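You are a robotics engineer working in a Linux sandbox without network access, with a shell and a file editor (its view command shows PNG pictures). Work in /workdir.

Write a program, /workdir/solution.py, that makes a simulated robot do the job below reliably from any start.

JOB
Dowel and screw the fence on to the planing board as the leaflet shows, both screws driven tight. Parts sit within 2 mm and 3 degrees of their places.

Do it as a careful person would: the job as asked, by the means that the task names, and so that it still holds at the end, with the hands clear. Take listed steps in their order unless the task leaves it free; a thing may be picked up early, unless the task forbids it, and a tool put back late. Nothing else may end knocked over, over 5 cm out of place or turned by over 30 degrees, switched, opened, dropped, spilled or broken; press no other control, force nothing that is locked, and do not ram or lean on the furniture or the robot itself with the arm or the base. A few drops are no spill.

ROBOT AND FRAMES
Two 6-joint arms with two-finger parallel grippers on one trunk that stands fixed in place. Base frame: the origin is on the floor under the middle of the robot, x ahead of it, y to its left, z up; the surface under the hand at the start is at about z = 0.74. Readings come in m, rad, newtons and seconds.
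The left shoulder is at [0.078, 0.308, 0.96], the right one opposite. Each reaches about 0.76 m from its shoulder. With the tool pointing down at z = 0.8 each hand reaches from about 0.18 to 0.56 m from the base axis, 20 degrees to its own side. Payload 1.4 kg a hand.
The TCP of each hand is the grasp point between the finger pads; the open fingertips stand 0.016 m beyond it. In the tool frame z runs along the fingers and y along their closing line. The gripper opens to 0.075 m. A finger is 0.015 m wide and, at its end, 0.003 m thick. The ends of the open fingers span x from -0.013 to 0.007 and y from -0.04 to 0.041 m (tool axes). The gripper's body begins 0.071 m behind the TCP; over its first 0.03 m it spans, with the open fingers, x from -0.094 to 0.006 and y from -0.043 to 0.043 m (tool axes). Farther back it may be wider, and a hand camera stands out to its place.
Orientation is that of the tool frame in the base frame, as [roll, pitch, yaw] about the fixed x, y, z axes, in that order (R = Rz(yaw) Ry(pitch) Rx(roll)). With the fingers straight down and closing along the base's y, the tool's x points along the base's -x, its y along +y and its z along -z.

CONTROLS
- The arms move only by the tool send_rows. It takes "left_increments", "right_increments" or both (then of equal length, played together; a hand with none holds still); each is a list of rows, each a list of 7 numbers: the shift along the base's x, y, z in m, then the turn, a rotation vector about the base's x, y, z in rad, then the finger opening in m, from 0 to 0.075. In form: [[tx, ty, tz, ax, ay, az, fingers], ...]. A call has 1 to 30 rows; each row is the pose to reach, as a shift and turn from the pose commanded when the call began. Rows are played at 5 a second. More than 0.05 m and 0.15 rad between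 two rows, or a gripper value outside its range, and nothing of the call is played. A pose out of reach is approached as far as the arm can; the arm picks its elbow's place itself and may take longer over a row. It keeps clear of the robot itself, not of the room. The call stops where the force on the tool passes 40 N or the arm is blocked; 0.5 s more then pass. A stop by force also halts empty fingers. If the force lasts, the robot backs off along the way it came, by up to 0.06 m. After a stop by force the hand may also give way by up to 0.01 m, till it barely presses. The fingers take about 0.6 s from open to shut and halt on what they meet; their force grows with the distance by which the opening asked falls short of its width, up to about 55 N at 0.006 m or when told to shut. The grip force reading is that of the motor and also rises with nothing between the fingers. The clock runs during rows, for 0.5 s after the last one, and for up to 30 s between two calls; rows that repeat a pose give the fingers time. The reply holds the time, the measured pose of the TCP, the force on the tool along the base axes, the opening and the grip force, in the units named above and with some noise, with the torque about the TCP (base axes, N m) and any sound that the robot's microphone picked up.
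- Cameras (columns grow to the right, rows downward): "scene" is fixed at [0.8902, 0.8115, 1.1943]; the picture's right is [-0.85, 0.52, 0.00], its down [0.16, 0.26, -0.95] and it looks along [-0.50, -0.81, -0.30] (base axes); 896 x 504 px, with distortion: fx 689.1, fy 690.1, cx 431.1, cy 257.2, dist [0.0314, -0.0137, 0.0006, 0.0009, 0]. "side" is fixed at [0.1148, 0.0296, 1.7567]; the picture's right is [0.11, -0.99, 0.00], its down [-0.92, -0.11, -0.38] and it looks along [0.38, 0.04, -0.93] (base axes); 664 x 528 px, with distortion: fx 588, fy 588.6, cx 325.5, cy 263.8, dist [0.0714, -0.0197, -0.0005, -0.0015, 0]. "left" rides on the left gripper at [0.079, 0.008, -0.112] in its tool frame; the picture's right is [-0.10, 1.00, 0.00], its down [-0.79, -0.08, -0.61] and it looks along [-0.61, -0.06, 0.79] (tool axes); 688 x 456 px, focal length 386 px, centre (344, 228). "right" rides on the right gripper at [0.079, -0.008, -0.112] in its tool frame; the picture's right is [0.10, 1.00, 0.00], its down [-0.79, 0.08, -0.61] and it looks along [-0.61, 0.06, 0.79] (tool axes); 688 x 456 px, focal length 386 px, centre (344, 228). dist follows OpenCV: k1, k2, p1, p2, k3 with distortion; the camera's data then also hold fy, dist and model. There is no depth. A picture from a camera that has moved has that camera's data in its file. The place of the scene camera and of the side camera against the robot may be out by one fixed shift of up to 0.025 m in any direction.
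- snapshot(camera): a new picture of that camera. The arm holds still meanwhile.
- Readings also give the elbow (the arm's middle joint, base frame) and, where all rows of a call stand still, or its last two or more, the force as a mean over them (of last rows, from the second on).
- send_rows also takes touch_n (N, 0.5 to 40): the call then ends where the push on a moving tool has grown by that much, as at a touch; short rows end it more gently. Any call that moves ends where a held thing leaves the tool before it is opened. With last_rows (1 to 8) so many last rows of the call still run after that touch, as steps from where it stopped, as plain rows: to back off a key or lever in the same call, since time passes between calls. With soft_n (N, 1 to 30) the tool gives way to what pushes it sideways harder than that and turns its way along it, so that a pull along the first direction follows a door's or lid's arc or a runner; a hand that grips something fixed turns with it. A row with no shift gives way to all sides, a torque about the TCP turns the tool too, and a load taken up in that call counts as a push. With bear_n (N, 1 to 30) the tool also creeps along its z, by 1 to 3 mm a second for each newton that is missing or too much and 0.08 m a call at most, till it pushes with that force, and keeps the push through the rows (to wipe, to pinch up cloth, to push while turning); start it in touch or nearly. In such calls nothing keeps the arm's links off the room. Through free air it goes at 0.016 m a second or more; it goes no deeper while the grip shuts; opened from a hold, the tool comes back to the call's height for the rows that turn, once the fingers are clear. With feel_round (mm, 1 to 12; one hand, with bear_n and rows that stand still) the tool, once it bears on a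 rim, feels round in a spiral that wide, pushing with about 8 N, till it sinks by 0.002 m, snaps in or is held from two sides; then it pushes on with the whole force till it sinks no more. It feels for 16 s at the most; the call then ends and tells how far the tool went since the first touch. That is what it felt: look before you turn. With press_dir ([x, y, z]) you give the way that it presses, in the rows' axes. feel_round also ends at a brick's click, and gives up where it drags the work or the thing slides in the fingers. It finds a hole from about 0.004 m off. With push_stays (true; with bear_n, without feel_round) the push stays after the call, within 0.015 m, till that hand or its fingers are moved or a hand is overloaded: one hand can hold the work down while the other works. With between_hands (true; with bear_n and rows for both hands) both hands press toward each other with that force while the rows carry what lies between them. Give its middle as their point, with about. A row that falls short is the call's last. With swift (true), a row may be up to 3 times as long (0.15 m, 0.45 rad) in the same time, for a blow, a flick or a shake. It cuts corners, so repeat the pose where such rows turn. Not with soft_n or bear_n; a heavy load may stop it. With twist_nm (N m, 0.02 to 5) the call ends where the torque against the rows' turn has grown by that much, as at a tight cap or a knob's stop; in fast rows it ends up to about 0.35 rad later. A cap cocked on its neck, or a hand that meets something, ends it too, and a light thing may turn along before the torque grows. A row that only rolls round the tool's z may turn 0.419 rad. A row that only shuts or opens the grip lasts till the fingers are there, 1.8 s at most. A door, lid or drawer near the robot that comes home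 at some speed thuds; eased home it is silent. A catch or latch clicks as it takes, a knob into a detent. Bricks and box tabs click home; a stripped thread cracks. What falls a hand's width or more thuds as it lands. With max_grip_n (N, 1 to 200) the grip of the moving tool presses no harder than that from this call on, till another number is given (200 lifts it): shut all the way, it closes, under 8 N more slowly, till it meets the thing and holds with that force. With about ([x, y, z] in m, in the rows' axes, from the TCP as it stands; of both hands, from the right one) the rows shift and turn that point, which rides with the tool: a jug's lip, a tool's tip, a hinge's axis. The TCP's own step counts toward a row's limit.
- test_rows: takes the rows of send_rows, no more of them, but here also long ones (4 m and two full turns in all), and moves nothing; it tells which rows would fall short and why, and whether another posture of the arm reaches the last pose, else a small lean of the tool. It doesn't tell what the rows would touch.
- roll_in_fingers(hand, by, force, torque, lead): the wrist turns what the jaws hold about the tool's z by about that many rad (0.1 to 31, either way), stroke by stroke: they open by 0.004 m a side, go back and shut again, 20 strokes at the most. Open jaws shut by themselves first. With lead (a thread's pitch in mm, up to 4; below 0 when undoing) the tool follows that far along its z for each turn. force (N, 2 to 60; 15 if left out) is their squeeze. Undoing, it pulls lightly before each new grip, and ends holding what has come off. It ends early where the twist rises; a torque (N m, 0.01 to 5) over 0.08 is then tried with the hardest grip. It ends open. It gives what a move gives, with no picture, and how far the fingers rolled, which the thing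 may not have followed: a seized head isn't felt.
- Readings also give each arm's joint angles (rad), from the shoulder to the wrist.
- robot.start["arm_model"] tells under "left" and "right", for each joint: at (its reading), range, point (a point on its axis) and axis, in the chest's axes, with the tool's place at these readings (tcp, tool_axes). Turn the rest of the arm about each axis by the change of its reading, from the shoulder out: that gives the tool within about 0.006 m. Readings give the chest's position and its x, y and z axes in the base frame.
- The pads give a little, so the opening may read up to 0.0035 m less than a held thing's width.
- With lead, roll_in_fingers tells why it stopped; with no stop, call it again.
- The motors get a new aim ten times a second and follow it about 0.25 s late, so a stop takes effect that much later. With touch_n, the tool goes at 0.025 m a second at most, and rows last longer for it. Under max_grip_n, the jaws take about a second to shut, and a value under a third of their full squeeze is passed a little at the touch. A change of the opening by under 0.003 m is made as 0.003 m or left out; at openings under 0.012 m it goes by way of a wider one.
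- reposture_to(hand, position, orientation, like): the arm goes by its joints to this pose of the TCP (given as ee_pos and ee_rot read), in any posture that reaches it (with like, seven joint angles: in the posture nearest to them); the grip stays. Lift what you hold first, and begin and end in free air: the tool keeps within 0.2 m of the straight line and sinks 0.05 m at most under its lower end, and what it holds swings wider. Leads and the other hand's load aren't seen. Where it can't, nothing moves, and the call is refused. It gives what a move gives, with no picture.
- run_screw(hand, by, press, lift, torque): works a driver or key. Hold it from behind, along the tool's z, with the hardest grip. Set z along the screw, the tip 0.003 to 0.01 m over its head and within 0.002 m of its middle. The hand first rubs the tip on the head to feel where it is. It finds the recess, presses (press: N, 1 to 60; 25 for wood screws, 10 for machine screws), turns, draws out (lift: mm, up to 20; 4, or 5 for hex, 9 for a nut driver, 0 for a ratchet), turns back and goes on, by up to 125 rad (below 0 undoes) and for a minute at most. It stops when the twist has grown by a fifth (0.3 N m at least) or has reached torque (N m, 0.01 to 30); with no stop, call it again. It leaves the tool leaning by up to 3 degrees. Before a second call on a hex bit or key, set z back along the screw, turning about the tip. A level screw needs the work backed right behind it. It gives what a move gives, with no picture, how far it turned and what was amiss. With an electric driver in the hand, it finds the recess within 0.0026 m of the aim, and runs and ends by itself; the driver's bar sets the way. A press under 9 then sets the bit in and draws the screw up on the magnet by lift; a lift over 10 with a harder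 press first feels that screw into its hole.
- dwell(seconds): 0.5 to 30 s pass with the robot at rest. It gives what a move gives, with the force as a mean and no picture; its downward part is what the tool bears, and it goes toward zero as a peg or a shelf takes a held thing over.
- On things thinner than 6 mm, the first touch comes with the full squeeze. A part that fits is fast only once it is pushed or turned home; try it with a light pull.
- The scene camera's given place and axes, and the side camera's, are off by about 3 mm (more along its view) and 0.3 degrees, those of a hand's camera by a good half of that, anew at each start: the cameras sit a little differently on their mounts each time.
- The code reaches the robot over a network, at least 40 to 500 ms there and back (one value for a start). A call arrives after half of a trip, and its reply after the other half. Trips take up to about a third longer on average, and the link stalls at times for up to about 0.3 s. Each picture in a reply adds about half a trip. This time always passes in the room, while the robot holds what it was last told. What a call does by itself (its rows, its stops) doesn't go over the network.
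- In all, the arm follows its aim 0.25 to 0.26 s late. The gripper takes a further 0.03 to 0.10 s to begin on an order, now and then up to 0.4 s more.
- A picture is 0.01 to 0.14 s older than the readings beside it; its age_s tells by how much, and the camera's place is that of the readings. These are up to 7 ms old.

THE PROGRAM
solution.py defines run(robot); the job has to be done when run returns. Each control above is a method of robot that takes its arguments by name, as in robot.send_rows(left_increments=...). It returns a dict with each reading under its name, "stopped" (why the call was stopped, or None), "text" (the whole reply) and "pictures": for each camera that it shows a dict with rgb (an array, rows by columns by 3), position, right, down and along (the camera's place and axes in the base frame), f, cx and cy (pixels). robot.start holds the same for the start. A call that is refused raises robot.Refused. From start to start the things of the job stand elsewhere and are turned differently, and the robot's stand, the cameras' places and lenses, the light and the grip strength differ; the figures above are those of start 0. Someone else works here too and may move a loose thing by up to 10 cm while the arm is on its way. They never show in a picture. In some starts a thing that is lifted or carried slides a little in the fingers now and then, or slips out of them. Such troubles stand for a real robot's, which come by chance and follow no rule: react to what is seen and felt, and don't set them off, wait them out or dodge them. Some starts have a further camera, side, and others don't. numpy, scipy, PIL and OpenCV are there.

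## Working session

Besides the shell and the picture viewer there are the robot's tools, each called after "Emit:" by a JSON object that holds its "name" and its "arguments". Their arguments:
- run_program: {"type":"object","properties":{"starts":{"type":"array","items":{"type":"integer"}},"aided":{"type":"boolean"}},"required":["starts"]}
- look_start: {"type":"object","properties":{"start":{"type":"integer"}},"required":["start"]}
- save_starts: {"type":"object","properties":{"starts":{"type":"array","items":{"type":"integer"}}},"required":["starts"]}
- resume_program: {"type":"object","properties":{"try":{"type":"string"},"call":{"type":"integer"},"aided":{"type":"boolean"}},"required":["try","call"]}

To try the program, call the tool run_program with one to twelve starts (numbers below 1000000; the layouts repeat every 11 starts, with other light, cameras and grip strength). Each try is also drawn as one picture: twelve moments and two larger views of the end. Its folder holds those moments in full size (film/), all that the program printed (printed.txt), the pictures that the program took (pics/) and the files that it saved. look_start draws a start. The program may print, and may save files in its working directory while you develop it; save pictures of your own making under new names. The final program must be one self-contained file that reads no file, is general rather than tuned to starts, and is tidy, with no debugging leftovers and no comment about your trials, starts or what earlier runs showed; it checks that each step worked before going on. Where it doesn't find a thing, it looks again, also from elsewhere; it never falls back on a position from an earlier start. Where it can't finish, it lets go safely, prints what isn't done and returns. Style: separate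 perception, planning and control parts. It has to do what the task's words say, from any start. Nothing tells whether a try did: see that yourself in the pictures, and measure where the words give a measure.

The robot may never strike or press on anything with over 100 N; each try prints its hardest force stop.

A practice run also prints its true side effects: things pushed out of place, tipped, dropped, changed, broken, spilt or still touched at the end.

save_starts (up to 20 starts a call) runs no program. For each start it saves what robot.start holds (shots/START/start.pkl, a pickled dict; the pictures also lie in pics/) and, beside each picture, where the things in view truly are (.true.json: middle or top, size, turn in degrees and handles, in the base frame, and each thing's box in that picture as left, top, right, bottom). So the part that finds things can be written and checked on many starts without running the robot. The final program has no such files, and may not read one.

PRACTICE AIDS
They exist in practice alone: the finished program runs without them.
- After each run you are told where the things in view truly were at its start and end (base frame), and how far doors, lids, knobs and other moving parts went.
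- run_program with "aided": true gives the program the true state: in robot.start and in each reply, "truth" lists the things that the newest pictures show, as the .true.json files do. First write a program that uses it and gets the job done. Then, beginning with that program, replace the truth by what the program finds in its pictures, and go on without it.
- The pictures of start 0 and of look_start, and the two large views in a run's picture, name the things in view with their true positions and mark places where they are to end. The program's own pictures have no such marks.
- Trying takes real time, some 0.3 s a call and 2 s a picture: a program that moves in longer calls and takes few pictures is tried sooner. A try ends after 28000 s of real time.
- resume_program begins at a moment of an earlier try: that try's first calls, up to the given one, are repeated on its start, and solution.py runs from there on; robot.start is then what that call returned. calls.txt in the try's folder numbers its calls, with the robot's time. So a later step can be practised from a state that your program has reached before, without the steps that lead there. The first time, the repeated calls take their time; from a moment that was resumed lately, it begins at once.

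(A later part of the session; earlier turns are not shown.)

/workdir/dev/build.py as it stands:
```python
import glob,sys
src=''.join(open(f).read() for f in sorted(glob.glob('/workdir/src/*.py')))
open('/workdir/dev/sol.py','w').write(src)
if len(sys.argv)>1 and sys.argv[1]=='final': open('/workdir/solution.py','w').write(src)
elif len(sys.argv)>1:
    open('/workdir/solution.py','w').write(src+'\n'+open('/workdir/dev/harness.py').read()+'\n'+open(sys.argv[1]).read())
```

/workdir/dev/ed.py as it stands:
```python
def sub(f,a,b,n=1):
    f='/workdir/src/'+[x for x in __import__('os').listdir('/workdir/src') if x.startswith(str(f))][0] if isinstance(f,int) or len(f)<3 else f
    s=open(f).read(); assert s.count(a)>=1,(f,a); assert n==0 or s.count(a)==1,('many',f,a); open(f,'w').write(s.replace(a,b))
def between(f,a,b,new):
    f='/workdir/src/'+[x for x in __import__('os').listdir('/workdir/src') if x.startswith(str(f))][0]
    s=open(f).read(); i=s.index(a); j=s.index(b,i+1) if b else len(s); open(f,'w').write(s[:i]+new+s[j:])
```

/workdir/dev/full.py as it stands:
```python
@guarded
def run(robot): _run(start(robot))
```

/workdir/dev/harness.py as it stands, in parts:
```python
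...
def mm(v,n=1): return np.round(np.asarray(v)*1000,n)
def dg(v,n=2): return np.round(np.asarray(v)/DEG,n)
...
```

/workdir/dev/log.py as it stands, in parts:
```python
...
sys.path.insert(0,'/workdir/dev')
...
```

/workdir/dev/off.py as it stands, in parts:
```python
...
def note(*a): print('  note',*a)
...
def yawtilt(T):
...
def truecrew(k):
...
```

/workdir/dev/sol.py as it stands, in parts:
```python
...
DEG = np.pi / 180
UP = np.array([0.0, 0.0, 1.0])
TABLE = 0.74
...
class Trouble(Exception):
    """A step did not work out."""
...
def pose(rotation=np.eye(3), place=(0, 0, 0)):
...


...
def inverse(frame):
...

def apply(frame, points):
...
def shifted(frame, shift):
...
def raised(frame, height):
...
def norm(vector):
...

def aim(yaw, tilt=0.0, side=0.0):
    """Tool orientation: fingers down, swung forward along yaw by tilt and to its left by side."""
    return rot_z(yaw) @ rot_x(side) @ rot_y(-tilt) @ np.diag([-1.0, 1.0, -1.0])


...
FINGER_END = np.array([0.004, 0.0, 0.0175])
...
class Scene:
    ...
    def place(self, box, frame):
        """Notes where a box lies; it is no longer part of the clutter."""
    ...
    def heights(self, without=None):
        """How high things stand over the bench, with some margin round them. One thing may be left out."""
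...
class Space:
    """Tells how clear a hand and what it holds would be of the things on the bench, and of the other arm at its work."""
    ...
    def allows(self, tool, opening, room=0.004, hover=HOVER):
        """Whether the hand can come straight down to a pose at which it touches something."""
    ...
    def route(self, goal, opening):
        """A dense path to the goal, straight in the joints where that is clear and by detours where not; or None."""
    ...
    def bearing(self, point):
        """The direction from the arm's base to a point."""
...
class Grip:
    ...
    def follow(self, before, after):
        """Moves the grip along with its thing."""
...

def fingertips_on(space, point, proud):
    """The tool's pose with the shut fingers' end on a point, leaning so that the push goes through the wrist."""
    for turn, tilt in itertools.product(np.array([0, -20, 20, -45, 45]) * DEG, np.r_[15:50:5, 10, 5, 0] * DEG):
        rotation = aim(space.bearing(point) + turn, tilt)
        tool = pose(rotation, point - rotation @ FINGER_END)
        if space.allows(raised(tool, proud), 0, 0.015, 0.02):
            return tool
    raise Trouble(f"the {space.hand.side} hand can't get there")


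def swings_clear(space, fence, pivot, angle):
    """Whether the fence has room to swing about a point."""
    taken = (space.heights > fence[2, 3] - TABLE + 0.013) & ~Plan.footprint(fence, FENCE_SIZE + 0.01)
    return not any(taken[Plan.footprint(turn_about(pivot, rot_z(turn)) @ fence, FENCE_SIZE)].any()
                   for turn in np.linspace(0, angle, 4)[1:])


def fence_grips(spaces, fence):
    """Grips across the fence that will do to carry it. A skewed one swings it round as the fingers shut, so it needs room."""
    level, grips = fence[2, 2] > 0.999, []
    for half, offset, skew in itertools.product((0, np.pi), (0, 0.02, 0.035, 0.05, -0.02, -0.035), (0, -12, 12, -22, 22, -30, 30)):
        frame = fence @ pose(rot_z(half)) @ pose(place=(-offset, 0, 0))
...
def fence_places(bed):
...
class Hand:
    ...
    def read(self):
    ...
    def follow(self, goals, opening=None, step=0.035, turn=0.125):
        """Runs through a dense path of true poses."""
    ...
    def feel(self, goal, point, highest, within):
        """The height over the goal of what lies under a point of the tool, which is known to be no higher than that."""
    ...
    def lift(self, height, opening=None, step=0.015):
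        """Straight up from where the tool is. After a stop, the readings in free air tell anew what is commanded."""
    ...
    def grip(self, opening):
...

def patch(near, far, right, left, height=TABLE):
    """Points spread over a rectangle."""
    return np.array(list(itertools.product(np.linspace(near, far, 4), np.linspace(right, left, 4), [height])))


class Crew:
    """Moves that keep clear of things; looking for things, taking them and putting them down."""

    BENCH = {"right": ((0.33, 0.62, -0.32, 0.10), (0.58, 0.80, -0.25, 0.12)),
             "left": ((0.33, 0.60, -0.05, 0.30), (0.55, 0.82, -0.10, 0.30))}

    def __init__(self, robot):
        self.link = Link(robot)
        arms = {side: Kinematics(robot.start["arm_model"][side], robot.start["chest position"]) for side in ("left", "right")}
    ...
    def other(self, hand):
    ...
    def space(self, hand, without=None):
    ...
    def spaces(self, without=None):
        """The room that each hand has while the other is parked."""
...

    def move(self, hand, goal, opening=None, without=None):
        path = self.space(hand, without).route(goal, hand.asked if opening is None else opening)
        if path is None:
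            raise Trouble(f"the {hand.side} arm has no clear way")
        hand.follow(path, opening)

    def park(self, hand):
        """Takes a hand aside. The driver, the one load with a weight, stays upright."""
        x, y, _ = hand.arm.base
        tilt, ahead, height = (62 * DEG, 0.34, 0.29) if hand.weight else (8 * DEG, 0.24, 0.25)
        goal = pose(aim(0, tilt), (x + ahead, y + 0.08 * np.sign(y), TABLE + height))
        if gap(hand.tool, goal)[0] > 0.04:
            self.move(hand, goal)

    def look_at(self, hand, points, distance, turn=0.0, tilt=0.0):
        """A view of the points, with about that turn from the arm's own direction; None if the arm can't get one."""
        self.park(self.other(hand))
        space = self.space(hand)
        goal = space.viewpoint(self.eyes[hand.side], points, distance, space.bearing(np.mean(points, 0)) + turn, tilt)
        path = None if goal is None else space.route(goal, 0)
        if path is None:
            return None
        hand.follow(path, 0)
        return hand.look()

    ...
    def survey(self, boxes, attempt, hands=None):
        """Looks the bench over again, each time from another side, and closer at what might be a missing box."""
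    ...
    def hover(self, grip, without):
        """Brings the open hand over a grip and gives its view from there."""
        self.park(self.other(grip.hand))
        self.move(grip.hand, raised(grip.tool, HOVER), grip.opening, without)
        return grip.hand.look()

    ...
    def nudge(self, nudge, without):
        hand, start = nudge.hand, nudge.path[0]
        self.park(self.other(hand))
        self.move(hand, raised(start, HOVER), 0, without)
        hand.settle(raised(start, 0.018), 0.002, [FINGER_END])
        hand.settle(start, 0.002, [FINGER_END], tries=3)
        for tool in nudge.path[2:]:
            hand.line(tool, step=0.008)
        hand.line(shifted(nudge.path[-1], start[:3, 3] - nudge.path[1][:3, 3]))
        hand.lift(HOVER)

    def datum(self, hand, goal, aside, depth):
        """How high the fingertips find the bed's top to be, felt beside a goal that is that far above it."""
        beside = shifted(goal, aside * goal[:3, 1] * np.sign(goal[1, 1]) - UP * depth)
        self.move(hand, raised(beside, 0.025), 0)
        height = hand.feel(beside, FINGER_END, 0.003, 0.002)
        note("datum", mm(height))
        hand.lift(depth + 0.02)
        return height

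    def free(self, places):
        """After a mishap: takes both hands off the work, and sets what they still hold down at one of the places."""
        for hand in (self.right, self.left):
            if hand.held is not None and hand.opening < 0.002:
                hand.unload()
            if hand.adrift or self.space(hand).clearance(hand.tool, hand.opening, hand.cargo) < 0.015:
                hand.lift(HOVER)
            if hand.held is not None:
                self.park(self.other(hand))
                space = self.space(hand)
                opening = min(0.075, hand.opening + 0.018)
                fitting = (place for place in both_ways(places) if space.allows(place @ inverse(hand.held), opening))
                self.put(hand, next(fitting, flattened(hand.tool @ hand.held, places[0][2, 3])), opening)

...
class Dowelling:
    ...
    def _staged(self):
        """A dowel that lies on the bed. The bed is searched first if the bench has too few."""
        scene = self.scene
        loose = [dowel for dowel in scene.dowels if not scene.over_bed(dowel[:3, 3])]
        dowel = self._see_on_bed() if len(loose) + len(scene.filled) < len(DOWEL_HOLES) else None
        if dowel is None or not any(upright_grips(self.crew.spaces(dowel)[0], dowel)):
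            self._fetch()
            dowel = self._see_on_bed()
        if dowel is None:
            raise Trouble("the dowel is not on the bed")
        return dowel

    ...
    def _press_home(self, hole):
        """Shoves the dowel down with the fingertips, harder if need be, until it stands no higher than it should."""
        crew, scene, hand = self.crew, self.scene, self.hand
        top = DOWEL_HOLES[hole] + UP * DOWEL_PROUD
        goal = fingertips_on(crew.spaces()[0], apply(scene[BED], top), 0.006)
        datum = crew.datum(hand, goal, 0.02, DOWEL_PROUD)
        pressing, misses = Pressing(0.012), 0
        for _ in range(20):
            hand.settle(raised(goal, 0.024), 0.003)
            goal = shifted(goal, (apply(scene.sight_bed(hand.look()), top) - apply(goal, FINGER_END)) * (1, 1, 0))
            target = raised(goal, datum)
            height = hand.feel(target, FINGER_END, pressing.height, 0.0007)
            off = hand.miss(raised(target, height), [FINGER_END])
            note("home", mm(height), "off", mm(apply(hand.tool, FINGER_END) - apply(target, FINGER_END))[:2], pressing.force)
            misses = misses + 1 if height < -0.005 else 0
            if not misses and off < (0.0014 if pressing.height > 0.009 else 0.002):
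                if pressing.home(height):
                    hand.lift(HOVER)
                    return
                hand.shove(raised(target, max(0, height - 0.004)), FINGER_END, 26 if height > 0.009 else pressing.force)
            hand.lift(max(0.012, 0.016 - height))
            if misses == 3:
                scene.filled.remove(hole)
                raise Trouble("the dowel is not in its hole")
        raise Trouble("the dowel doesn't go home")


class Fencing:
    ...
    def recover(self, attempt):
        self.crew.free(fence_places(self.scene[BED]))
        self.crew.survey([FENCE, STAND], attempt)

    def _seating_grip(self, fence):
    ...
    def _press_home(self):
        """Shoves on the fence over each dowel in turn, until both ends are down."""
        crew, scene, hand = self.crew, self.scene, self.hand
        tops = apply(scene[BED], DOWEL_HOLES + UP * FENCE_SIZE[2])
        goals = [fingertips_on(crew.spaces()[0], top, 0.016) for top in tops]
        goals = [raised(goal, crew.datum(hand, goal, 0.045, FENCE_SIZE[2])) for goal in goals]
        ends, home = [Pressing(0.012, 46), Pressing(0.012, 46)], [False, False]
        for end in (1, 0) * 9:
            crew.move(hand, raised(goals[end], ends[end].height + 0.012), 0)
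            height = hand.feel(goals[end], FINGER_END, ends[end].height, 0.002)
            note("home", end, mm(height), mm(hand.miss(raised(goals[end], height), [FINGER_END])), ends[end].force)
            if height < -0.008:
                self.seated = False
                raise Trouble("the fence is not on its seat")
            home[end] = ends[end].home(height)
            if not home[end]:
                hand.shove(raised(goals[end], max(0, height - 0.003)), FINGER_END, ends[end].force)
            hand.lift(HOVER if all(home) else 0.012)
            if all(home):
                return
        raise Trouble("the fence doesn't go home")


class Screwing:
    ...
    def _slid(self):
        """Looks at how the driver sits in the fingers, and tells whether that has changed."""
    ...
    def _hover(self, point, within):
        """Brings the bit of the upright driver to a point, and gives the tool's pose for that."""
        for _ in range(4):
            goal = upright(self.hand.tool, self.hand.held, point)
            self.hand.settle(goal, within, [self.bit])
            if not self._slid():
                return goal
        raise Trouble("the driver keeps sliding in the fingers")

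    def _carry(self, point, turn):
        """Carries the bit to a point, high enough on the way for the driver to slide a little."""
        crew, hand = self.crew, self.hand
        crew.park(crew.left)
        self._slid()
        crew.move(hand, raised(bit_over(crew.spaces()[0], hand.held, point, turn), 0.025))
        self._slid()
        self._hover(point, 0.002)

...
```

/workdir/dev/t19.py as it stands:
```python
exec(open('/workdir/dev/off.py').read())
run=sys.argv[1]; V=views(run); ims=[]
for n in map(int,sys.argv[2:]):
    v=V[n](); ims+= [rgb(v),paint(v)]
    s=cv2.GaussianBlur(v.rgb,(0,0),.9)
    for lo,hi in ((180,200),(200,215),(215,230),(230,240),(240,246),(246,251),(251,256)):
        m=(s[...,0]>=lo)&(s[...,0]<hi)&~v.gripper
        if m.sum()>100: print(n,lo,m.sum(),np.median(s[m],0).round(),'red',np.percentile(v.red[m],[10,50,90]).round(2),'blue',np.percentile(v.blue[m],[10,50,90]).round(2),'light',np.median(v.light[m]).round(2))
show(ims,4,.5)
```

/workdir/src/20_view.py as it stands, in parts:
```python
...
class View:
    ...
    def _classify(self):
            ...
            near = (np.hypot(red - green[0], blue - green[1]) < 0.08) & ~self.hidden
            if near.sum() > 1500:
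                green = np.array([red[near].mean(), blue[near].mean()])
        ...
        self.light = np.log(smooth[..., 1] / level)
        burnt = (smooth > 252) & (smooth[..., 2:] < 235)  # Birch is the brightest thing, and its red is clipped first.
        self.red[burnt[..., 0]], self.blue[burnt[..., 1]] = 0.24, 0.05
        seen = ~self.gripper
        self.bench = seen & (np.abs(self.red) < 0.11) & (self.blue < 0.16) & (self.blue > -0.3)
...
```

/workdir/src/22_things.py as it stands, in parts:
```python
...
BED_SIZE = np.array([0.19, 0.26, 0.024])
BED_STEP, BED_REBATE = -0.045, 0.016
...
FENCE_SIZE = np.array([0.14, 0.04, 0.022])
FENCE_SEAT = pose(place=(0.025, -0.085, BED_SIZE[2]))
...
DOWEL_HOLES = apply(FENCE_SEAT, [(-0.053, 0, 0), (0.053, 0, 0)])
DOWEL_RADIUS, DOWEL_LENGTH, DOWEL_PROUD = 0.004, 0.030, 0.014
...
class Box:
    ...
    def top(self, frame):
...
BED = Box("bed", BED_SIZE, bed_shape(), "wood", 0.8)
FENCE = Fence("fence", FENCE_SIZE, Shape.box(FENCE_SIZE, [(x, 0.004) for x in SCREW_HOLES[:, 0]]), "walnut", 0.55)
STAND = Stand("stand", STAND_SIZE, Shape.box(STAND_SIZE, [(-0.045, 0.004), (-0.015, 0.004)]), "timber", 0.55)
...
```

View /workdir/v/m.png

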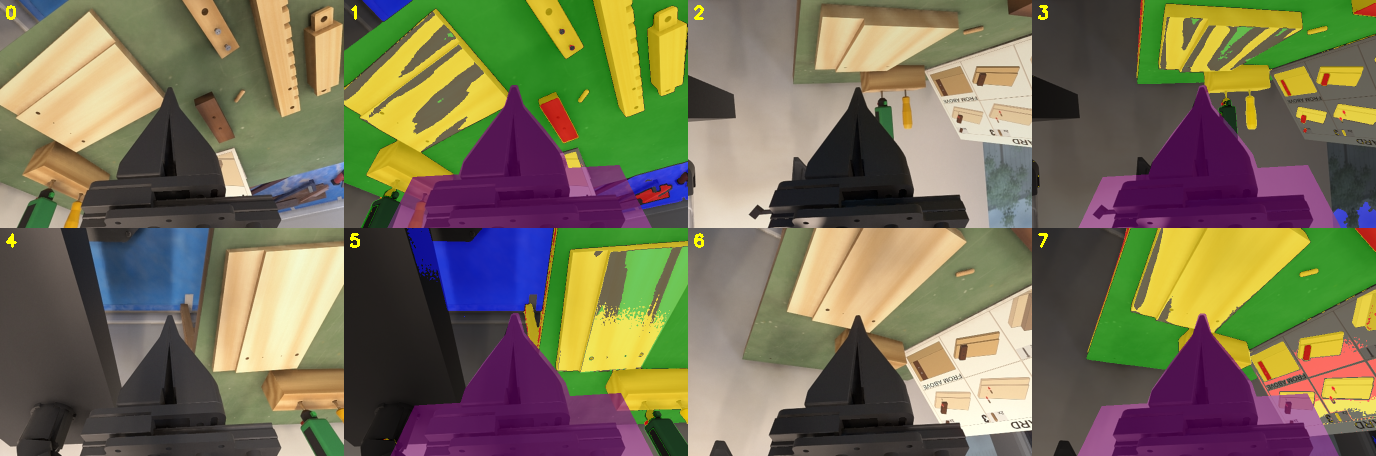

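```bash
cd /workdir; cat > /tmp/e.py <<'E'
exec(open('/workdir/dev/ed.py').read())
sub(20,'''        burnt = (smooth > 252) & (smooth[..., 2:] < 235)  # Birch is the brightest thing, and its red is clipped first.
        self.red[burnt[..., 0]], self.blue[burnt[..., 1]] = 0.24, 0.05
''','''        self.blue[(smooth[..., 1] > 252) & (smooth[..., 2] < 235)] = 0.05
        bleached = (smooth[..., 0] > 212) & (self.light > 0.35) & (self.blue < 0.17)  # Birch loses its red in bright light.
        self.red[bleached] = np.maximum(self.red[bleached], 0.2)
''')
E
python3 /tmp/e.py; python3 dev/t19.py runs/052_start22 20 22 24 28 >/dev/null; cp v/m.png v/a.png; python3 dev/t17.py runs/052_start22
```

```text
7 right 1 False 2
9 right 1 (104, 104) 9
11 right 0 (25, 25) 9
13 right 1 (103, 103) 19
15 right 1 (203, 203) 23
17 right 1 (257, 263) 28
20 left 1 (261, 262) 35
22 left 1 (267, 294) 42
24 left 1 (288, 291) 50
26 left 1 (310, 313) 54
28 left 1 (210, 213) 63
30 left 0 (28, 30) 63
32 left 0 (62, 62) 63
34 left 0 (0, 0) 63
36 left 0 (35, 36) 63
{'left': array([ 0.2 , -1.7 ,  0.  ,  0.39, -1.26, -0.28,  1.07,  2.25, -1.68,  0.33,  0.34,  1.  , -0.1 , -0.9 ]), 'right': array([-0.2 ,  1.7 ,  0.8 , -0.  , -0.93,  0.31, -0.56,  0.75, -2.64,  0.27,  0.27, -0.5 ,  0.5 ,  2.2 ])}
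```

View /workdir/v/a.png

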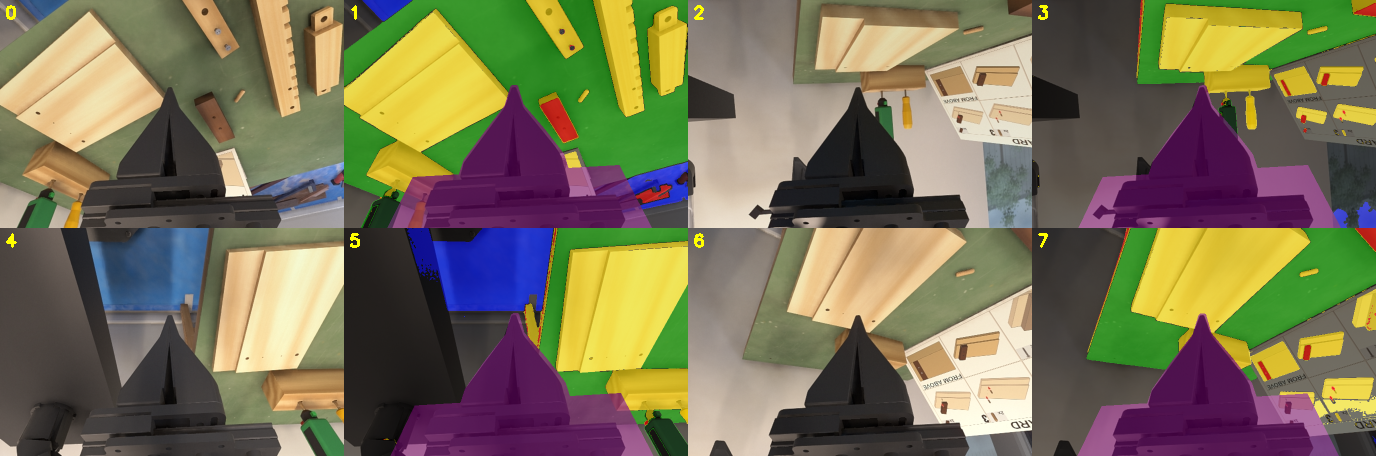

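```bash
cd /workdir; cat > /tmp/e.py <<'E'
exec(open('/workdir/dev/ed.py').read())
between(30,'def fingertips_on','def swings_clear','''def fingertips_on(space, point, proud):
    """The tool's pose with the shut fingers' end on a point. They lean a little, so that the push goes through the wrist."""
    leans = itertools.product((0, 20, -20, 45, -45, 65, -65, 90), range(0, 45, 5))
    for turn, tilt in sorted(leans, key=lambda lean: abs(lean[0]) / 45 + abs(lean[1] - 16) / 5):
        rotation = aim(space.bearing(point) + turn * DEG, tilt * DEG)
        tool = pose(rotation, point - rotation @ FINGER_END)
        if space.allows(raised(tool, proud), 0, 0.015, 0.02):
            return tool
    raise Trouble(f"the {space.hand.side} hand can't get there")


def fingertips_beside(space, goal, bed):
    """The tool's pose, turned as at the goal, with the shut fingers' end on the nearest free spot of the bed's top."""
    spots = apply(bed, patch(BED_STEP + 0.017, 0.08, -0.065, 0.0, BED_SIZE[2], 14))
    for shift in sorted(spots - apply(goal, FINGER_END), key=norm):
        if space.allows(shifted(goal, shift + UP * 0.003), 0.012, 0.01, 0.025):
            return shifted(goal, shift)
    raise Trouble(f"the {space.hand.side} hand can't get there")


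''')
between(45,'def patch','class Crew','')
sub('00','''def aim(yaw''','''def patch(near, far, right, left, height=TABLE, count=4):
    """Points spread over a level rectangle."""
    return np.array(list(itertools.product(np.linspace(near, far, count), np.linspace(right, left, count), [height])))


def aim(yaw''')
between(45,'    def move(','    def park','''    def move(self, hand, goal, opening=None, without=None):
        """Takes a hand to a pose, once the other one is out of its way."""
        self.park(self.other(hand))
        self._travel(hand, goal, opening, without)

    def _travel(self, hand, goal, opening=None, without=None):
        path = self.space(hand, without).route(goal, hand.asked if opening is None else opening)
        if path is None:
            raise Trouble(f"the {hand.side} arm has no clear way")
        hand.follow(path, opening)

''')
sub(45,'''            self.move(hand, goal)

    def look_at''','''            self._travel(hand, goal)

    def look_at''')
sub(45,'''        self.park(self.other(grip.hand))
        self.move(grip.hand''','''        self.move(grip.hand''')
sub(45,'''        self.park(self.other(hand))
        self.move(hand, raised(start''','''        self.move(hand, raised(start''')
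between(45,'    def datum','    def free','''    def datum(self, hand, goal):
        """How high the fingertips find the bed's top to be, felt beside a goal above it."""
        beside = fingertips_beside(Space(hand, self.scene.heights()), goal, self.scene[BED])
        self.move(hand, raised(beside, 0.025), 0)
        height = hand.feel(beside, FINGER_END, 0.003, 0.002)
        note("datum", mm(height))
        hand.lift(goal[2, 3] - beside[2, 3] + 0.02)
        return height

''')
sub(50,'crew.datum(hand, goal, 0.02, DOWEL_PROUD)','crew.datum(hand, goal)')
sub(50,'crew.datum(hand, goal, 0.045, FENCE_SIZE[2])','crew.datum(hand, goal)')
sub(50,'''            if height < -0.008:
                self.seated = False
                raise Trouble("the fence is not on its seat")
''','''            if height < -0.0035:
                raise Trouble("the fingertips don't find the fence on its seat")
''')
sub(50,'''        self.crew.free(fence_places(self.scene[BED]))
        self.crew.survey([FENCE, STAND], attempt)
''','''        scene = self.scene
        self.crew.free(fence_places(scene[BED]))
        self.crew.survey([FENCE, STAND], attempt)
        self.seated = self.seated and norm((scene[FENCE] - scene[BED] @ FENCE_SEAT)[:2, 3]) < 0.008
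''')
sub(50,'''        crew.park(crew.left)
        self._slid()
        crew.move(''','''        self._slid()
        crew.move(''')
E
python3 /tmp/e.py; grep -n "FINGER_END\b.*=\|^FINGER\|^PALM\|^CAMERA" src/*.py | head; cat > dev/t20.py <<'E'
exec(open('/workdir/dev/off.py').read())
for k in range(100,111):
    crew=truecrew(k); S=crew.scene; bed=S[BED]; out=[]
    for stage in (0,1,2):
        if stage<2: S.filled=list(range(stage+1)); tops=[DOWEL_HOLES[stage]+UP*DOWEL_PROUD]; proud=.006
        else: S.place(FENCE,bed@FENCE_SEAT); tops=DOWEL_HOLES+UP*FENCE_SIZE[2]; proud=.016
        sp=crew.spaces()[0]
        for t in tops:
            g=fingertips_on(sp,apply(bed,t),proud); b=fingertips_beside(sp,g,bed)
            out.append(f"{dg(sp.turn(g),0):.0f}/{yawtilt(g)[1]:.0f} {mm(apply(inverse(bed)@b,FINGER_END)[:2],0)}")
    print(k%11,*out,sep='  ')
E
python3 dev/t20.py; grep -h driven runs/05[12]*/notes.txt | awk '{print $3,$4}' | tr '\n' ';'
```

```text
src/10_arm.py:7:FINGER = np.array([[0.0175, 0.0014, 0.003], [0.0160, 0.0028, -0.002], [-0.009, 0.006, -0.026],
src/10_arm.py:9:FINGER_NEAR = 0.0065
src/10_arm.py:10:FINGERTIP = np.array([FINGER_NEAR, 0.0, 0.016])
src/10_arm.py:11:FINGER_END = np.array([0.004, 0.0, 0.0175])
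src/10_arm.py:12:PALM = -0.060
src/10_arm.py:13:CAMERA = np.array([0.079, 0.0, -0.112])
src/30_plan.py:250:    for shift in sorted(spots - apply(goal, FINGER_END), key=norm):
src/45_crew.py:187:        hand.settle(start, 0.002, [FINGER_END], tries=3)
1 2.2;1 2.5;1 3.0;1 2.8;1 2.6;1 2.5;1 0.7;1 1.4;1 7.6;1 2.9;1 1.4;1 1.4;1 1.2;1 2.3;1 2.8;1 1.9;1 1.9;1 2.4;1 2.3;1 1.6;1 1.9;1 1.9;1 2.1;1 1.6;1 1.3;Traceback (most recent call last):
  File "/workdir/dev/t20.py", line 3, in <module>
    crew=truecrew(k); S=crew.scene; bed=S[BED]; out=[]
  File "<string>", line 46, in truecrew
KeyError: 100
```

```bash
cd /workdir; sed -i 's/range(100,111)/range(11)/' dev/t20.py; python3 dev/t20.py
```

```text
0  0/15 [-28. -60.]  0/15 [ 80. -60.]  0/15 [-28. -45.]  0/15 [ 80. -45.]
1  0/15 [-28. -60.]  0/15 [ 63. -65.]  0/15 [-28. -45.]  0/15 [ 80. -45.]
2  0/15 [-28. -60.]  0/15 [ 72. -65.]  0/15 [-28. -45.]  0/20 [ 80. -45.]
3  0/15 [-28. -60.]  0/15 [ 63. -65.]  0/15 [-28. -45.]  0/15 [ 80. -45.]
4  0/15 [-20. -65.]  0/15 [ 72. -65.]  0/15 [-28. -45.]  0/15 [ 80. -45.]
5  0/15 [-20. -65.]  20/15 [ 63. -65.]  0/15 [-28. -45.]  20/15 [ 80. -45.]
6  0/15 [-20. -65.]  0/15 [ 63. -65.]  0/15 [-20. -45.]  0/15 [ 80. -45.]
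7  0/15 [-28. -60.]  0/20 [ 72. -65.]  0/15 [-28. -45.]  0/20 [ 80. -45.]
8  0/15 [-28. -60.]  0/15 [ 63. -65.]  0/15 [-28. -45.]  0/15 [ 80. -45.]
9  0/15 [-20. -65.]  0/15 [ 63. -65.]  0/15 [-28. -45.]  0/15 [ 72. -45.]
10  0/15 [-28. -60.]  0/15 [ 72. -65.]  0/15 [-28. -45.]  0/15 [ 80. -45.]
```

```bash
cd /workdir; python3 dev/build.py dev/full.py; python3 -c "import ast;ast.parse(open('solution.py').read())"; df -h /workdir | tail -1; du -sh runs
```

```text
/dev/vda        252G  8.7G   73G  11% /
6.9G	runs
```

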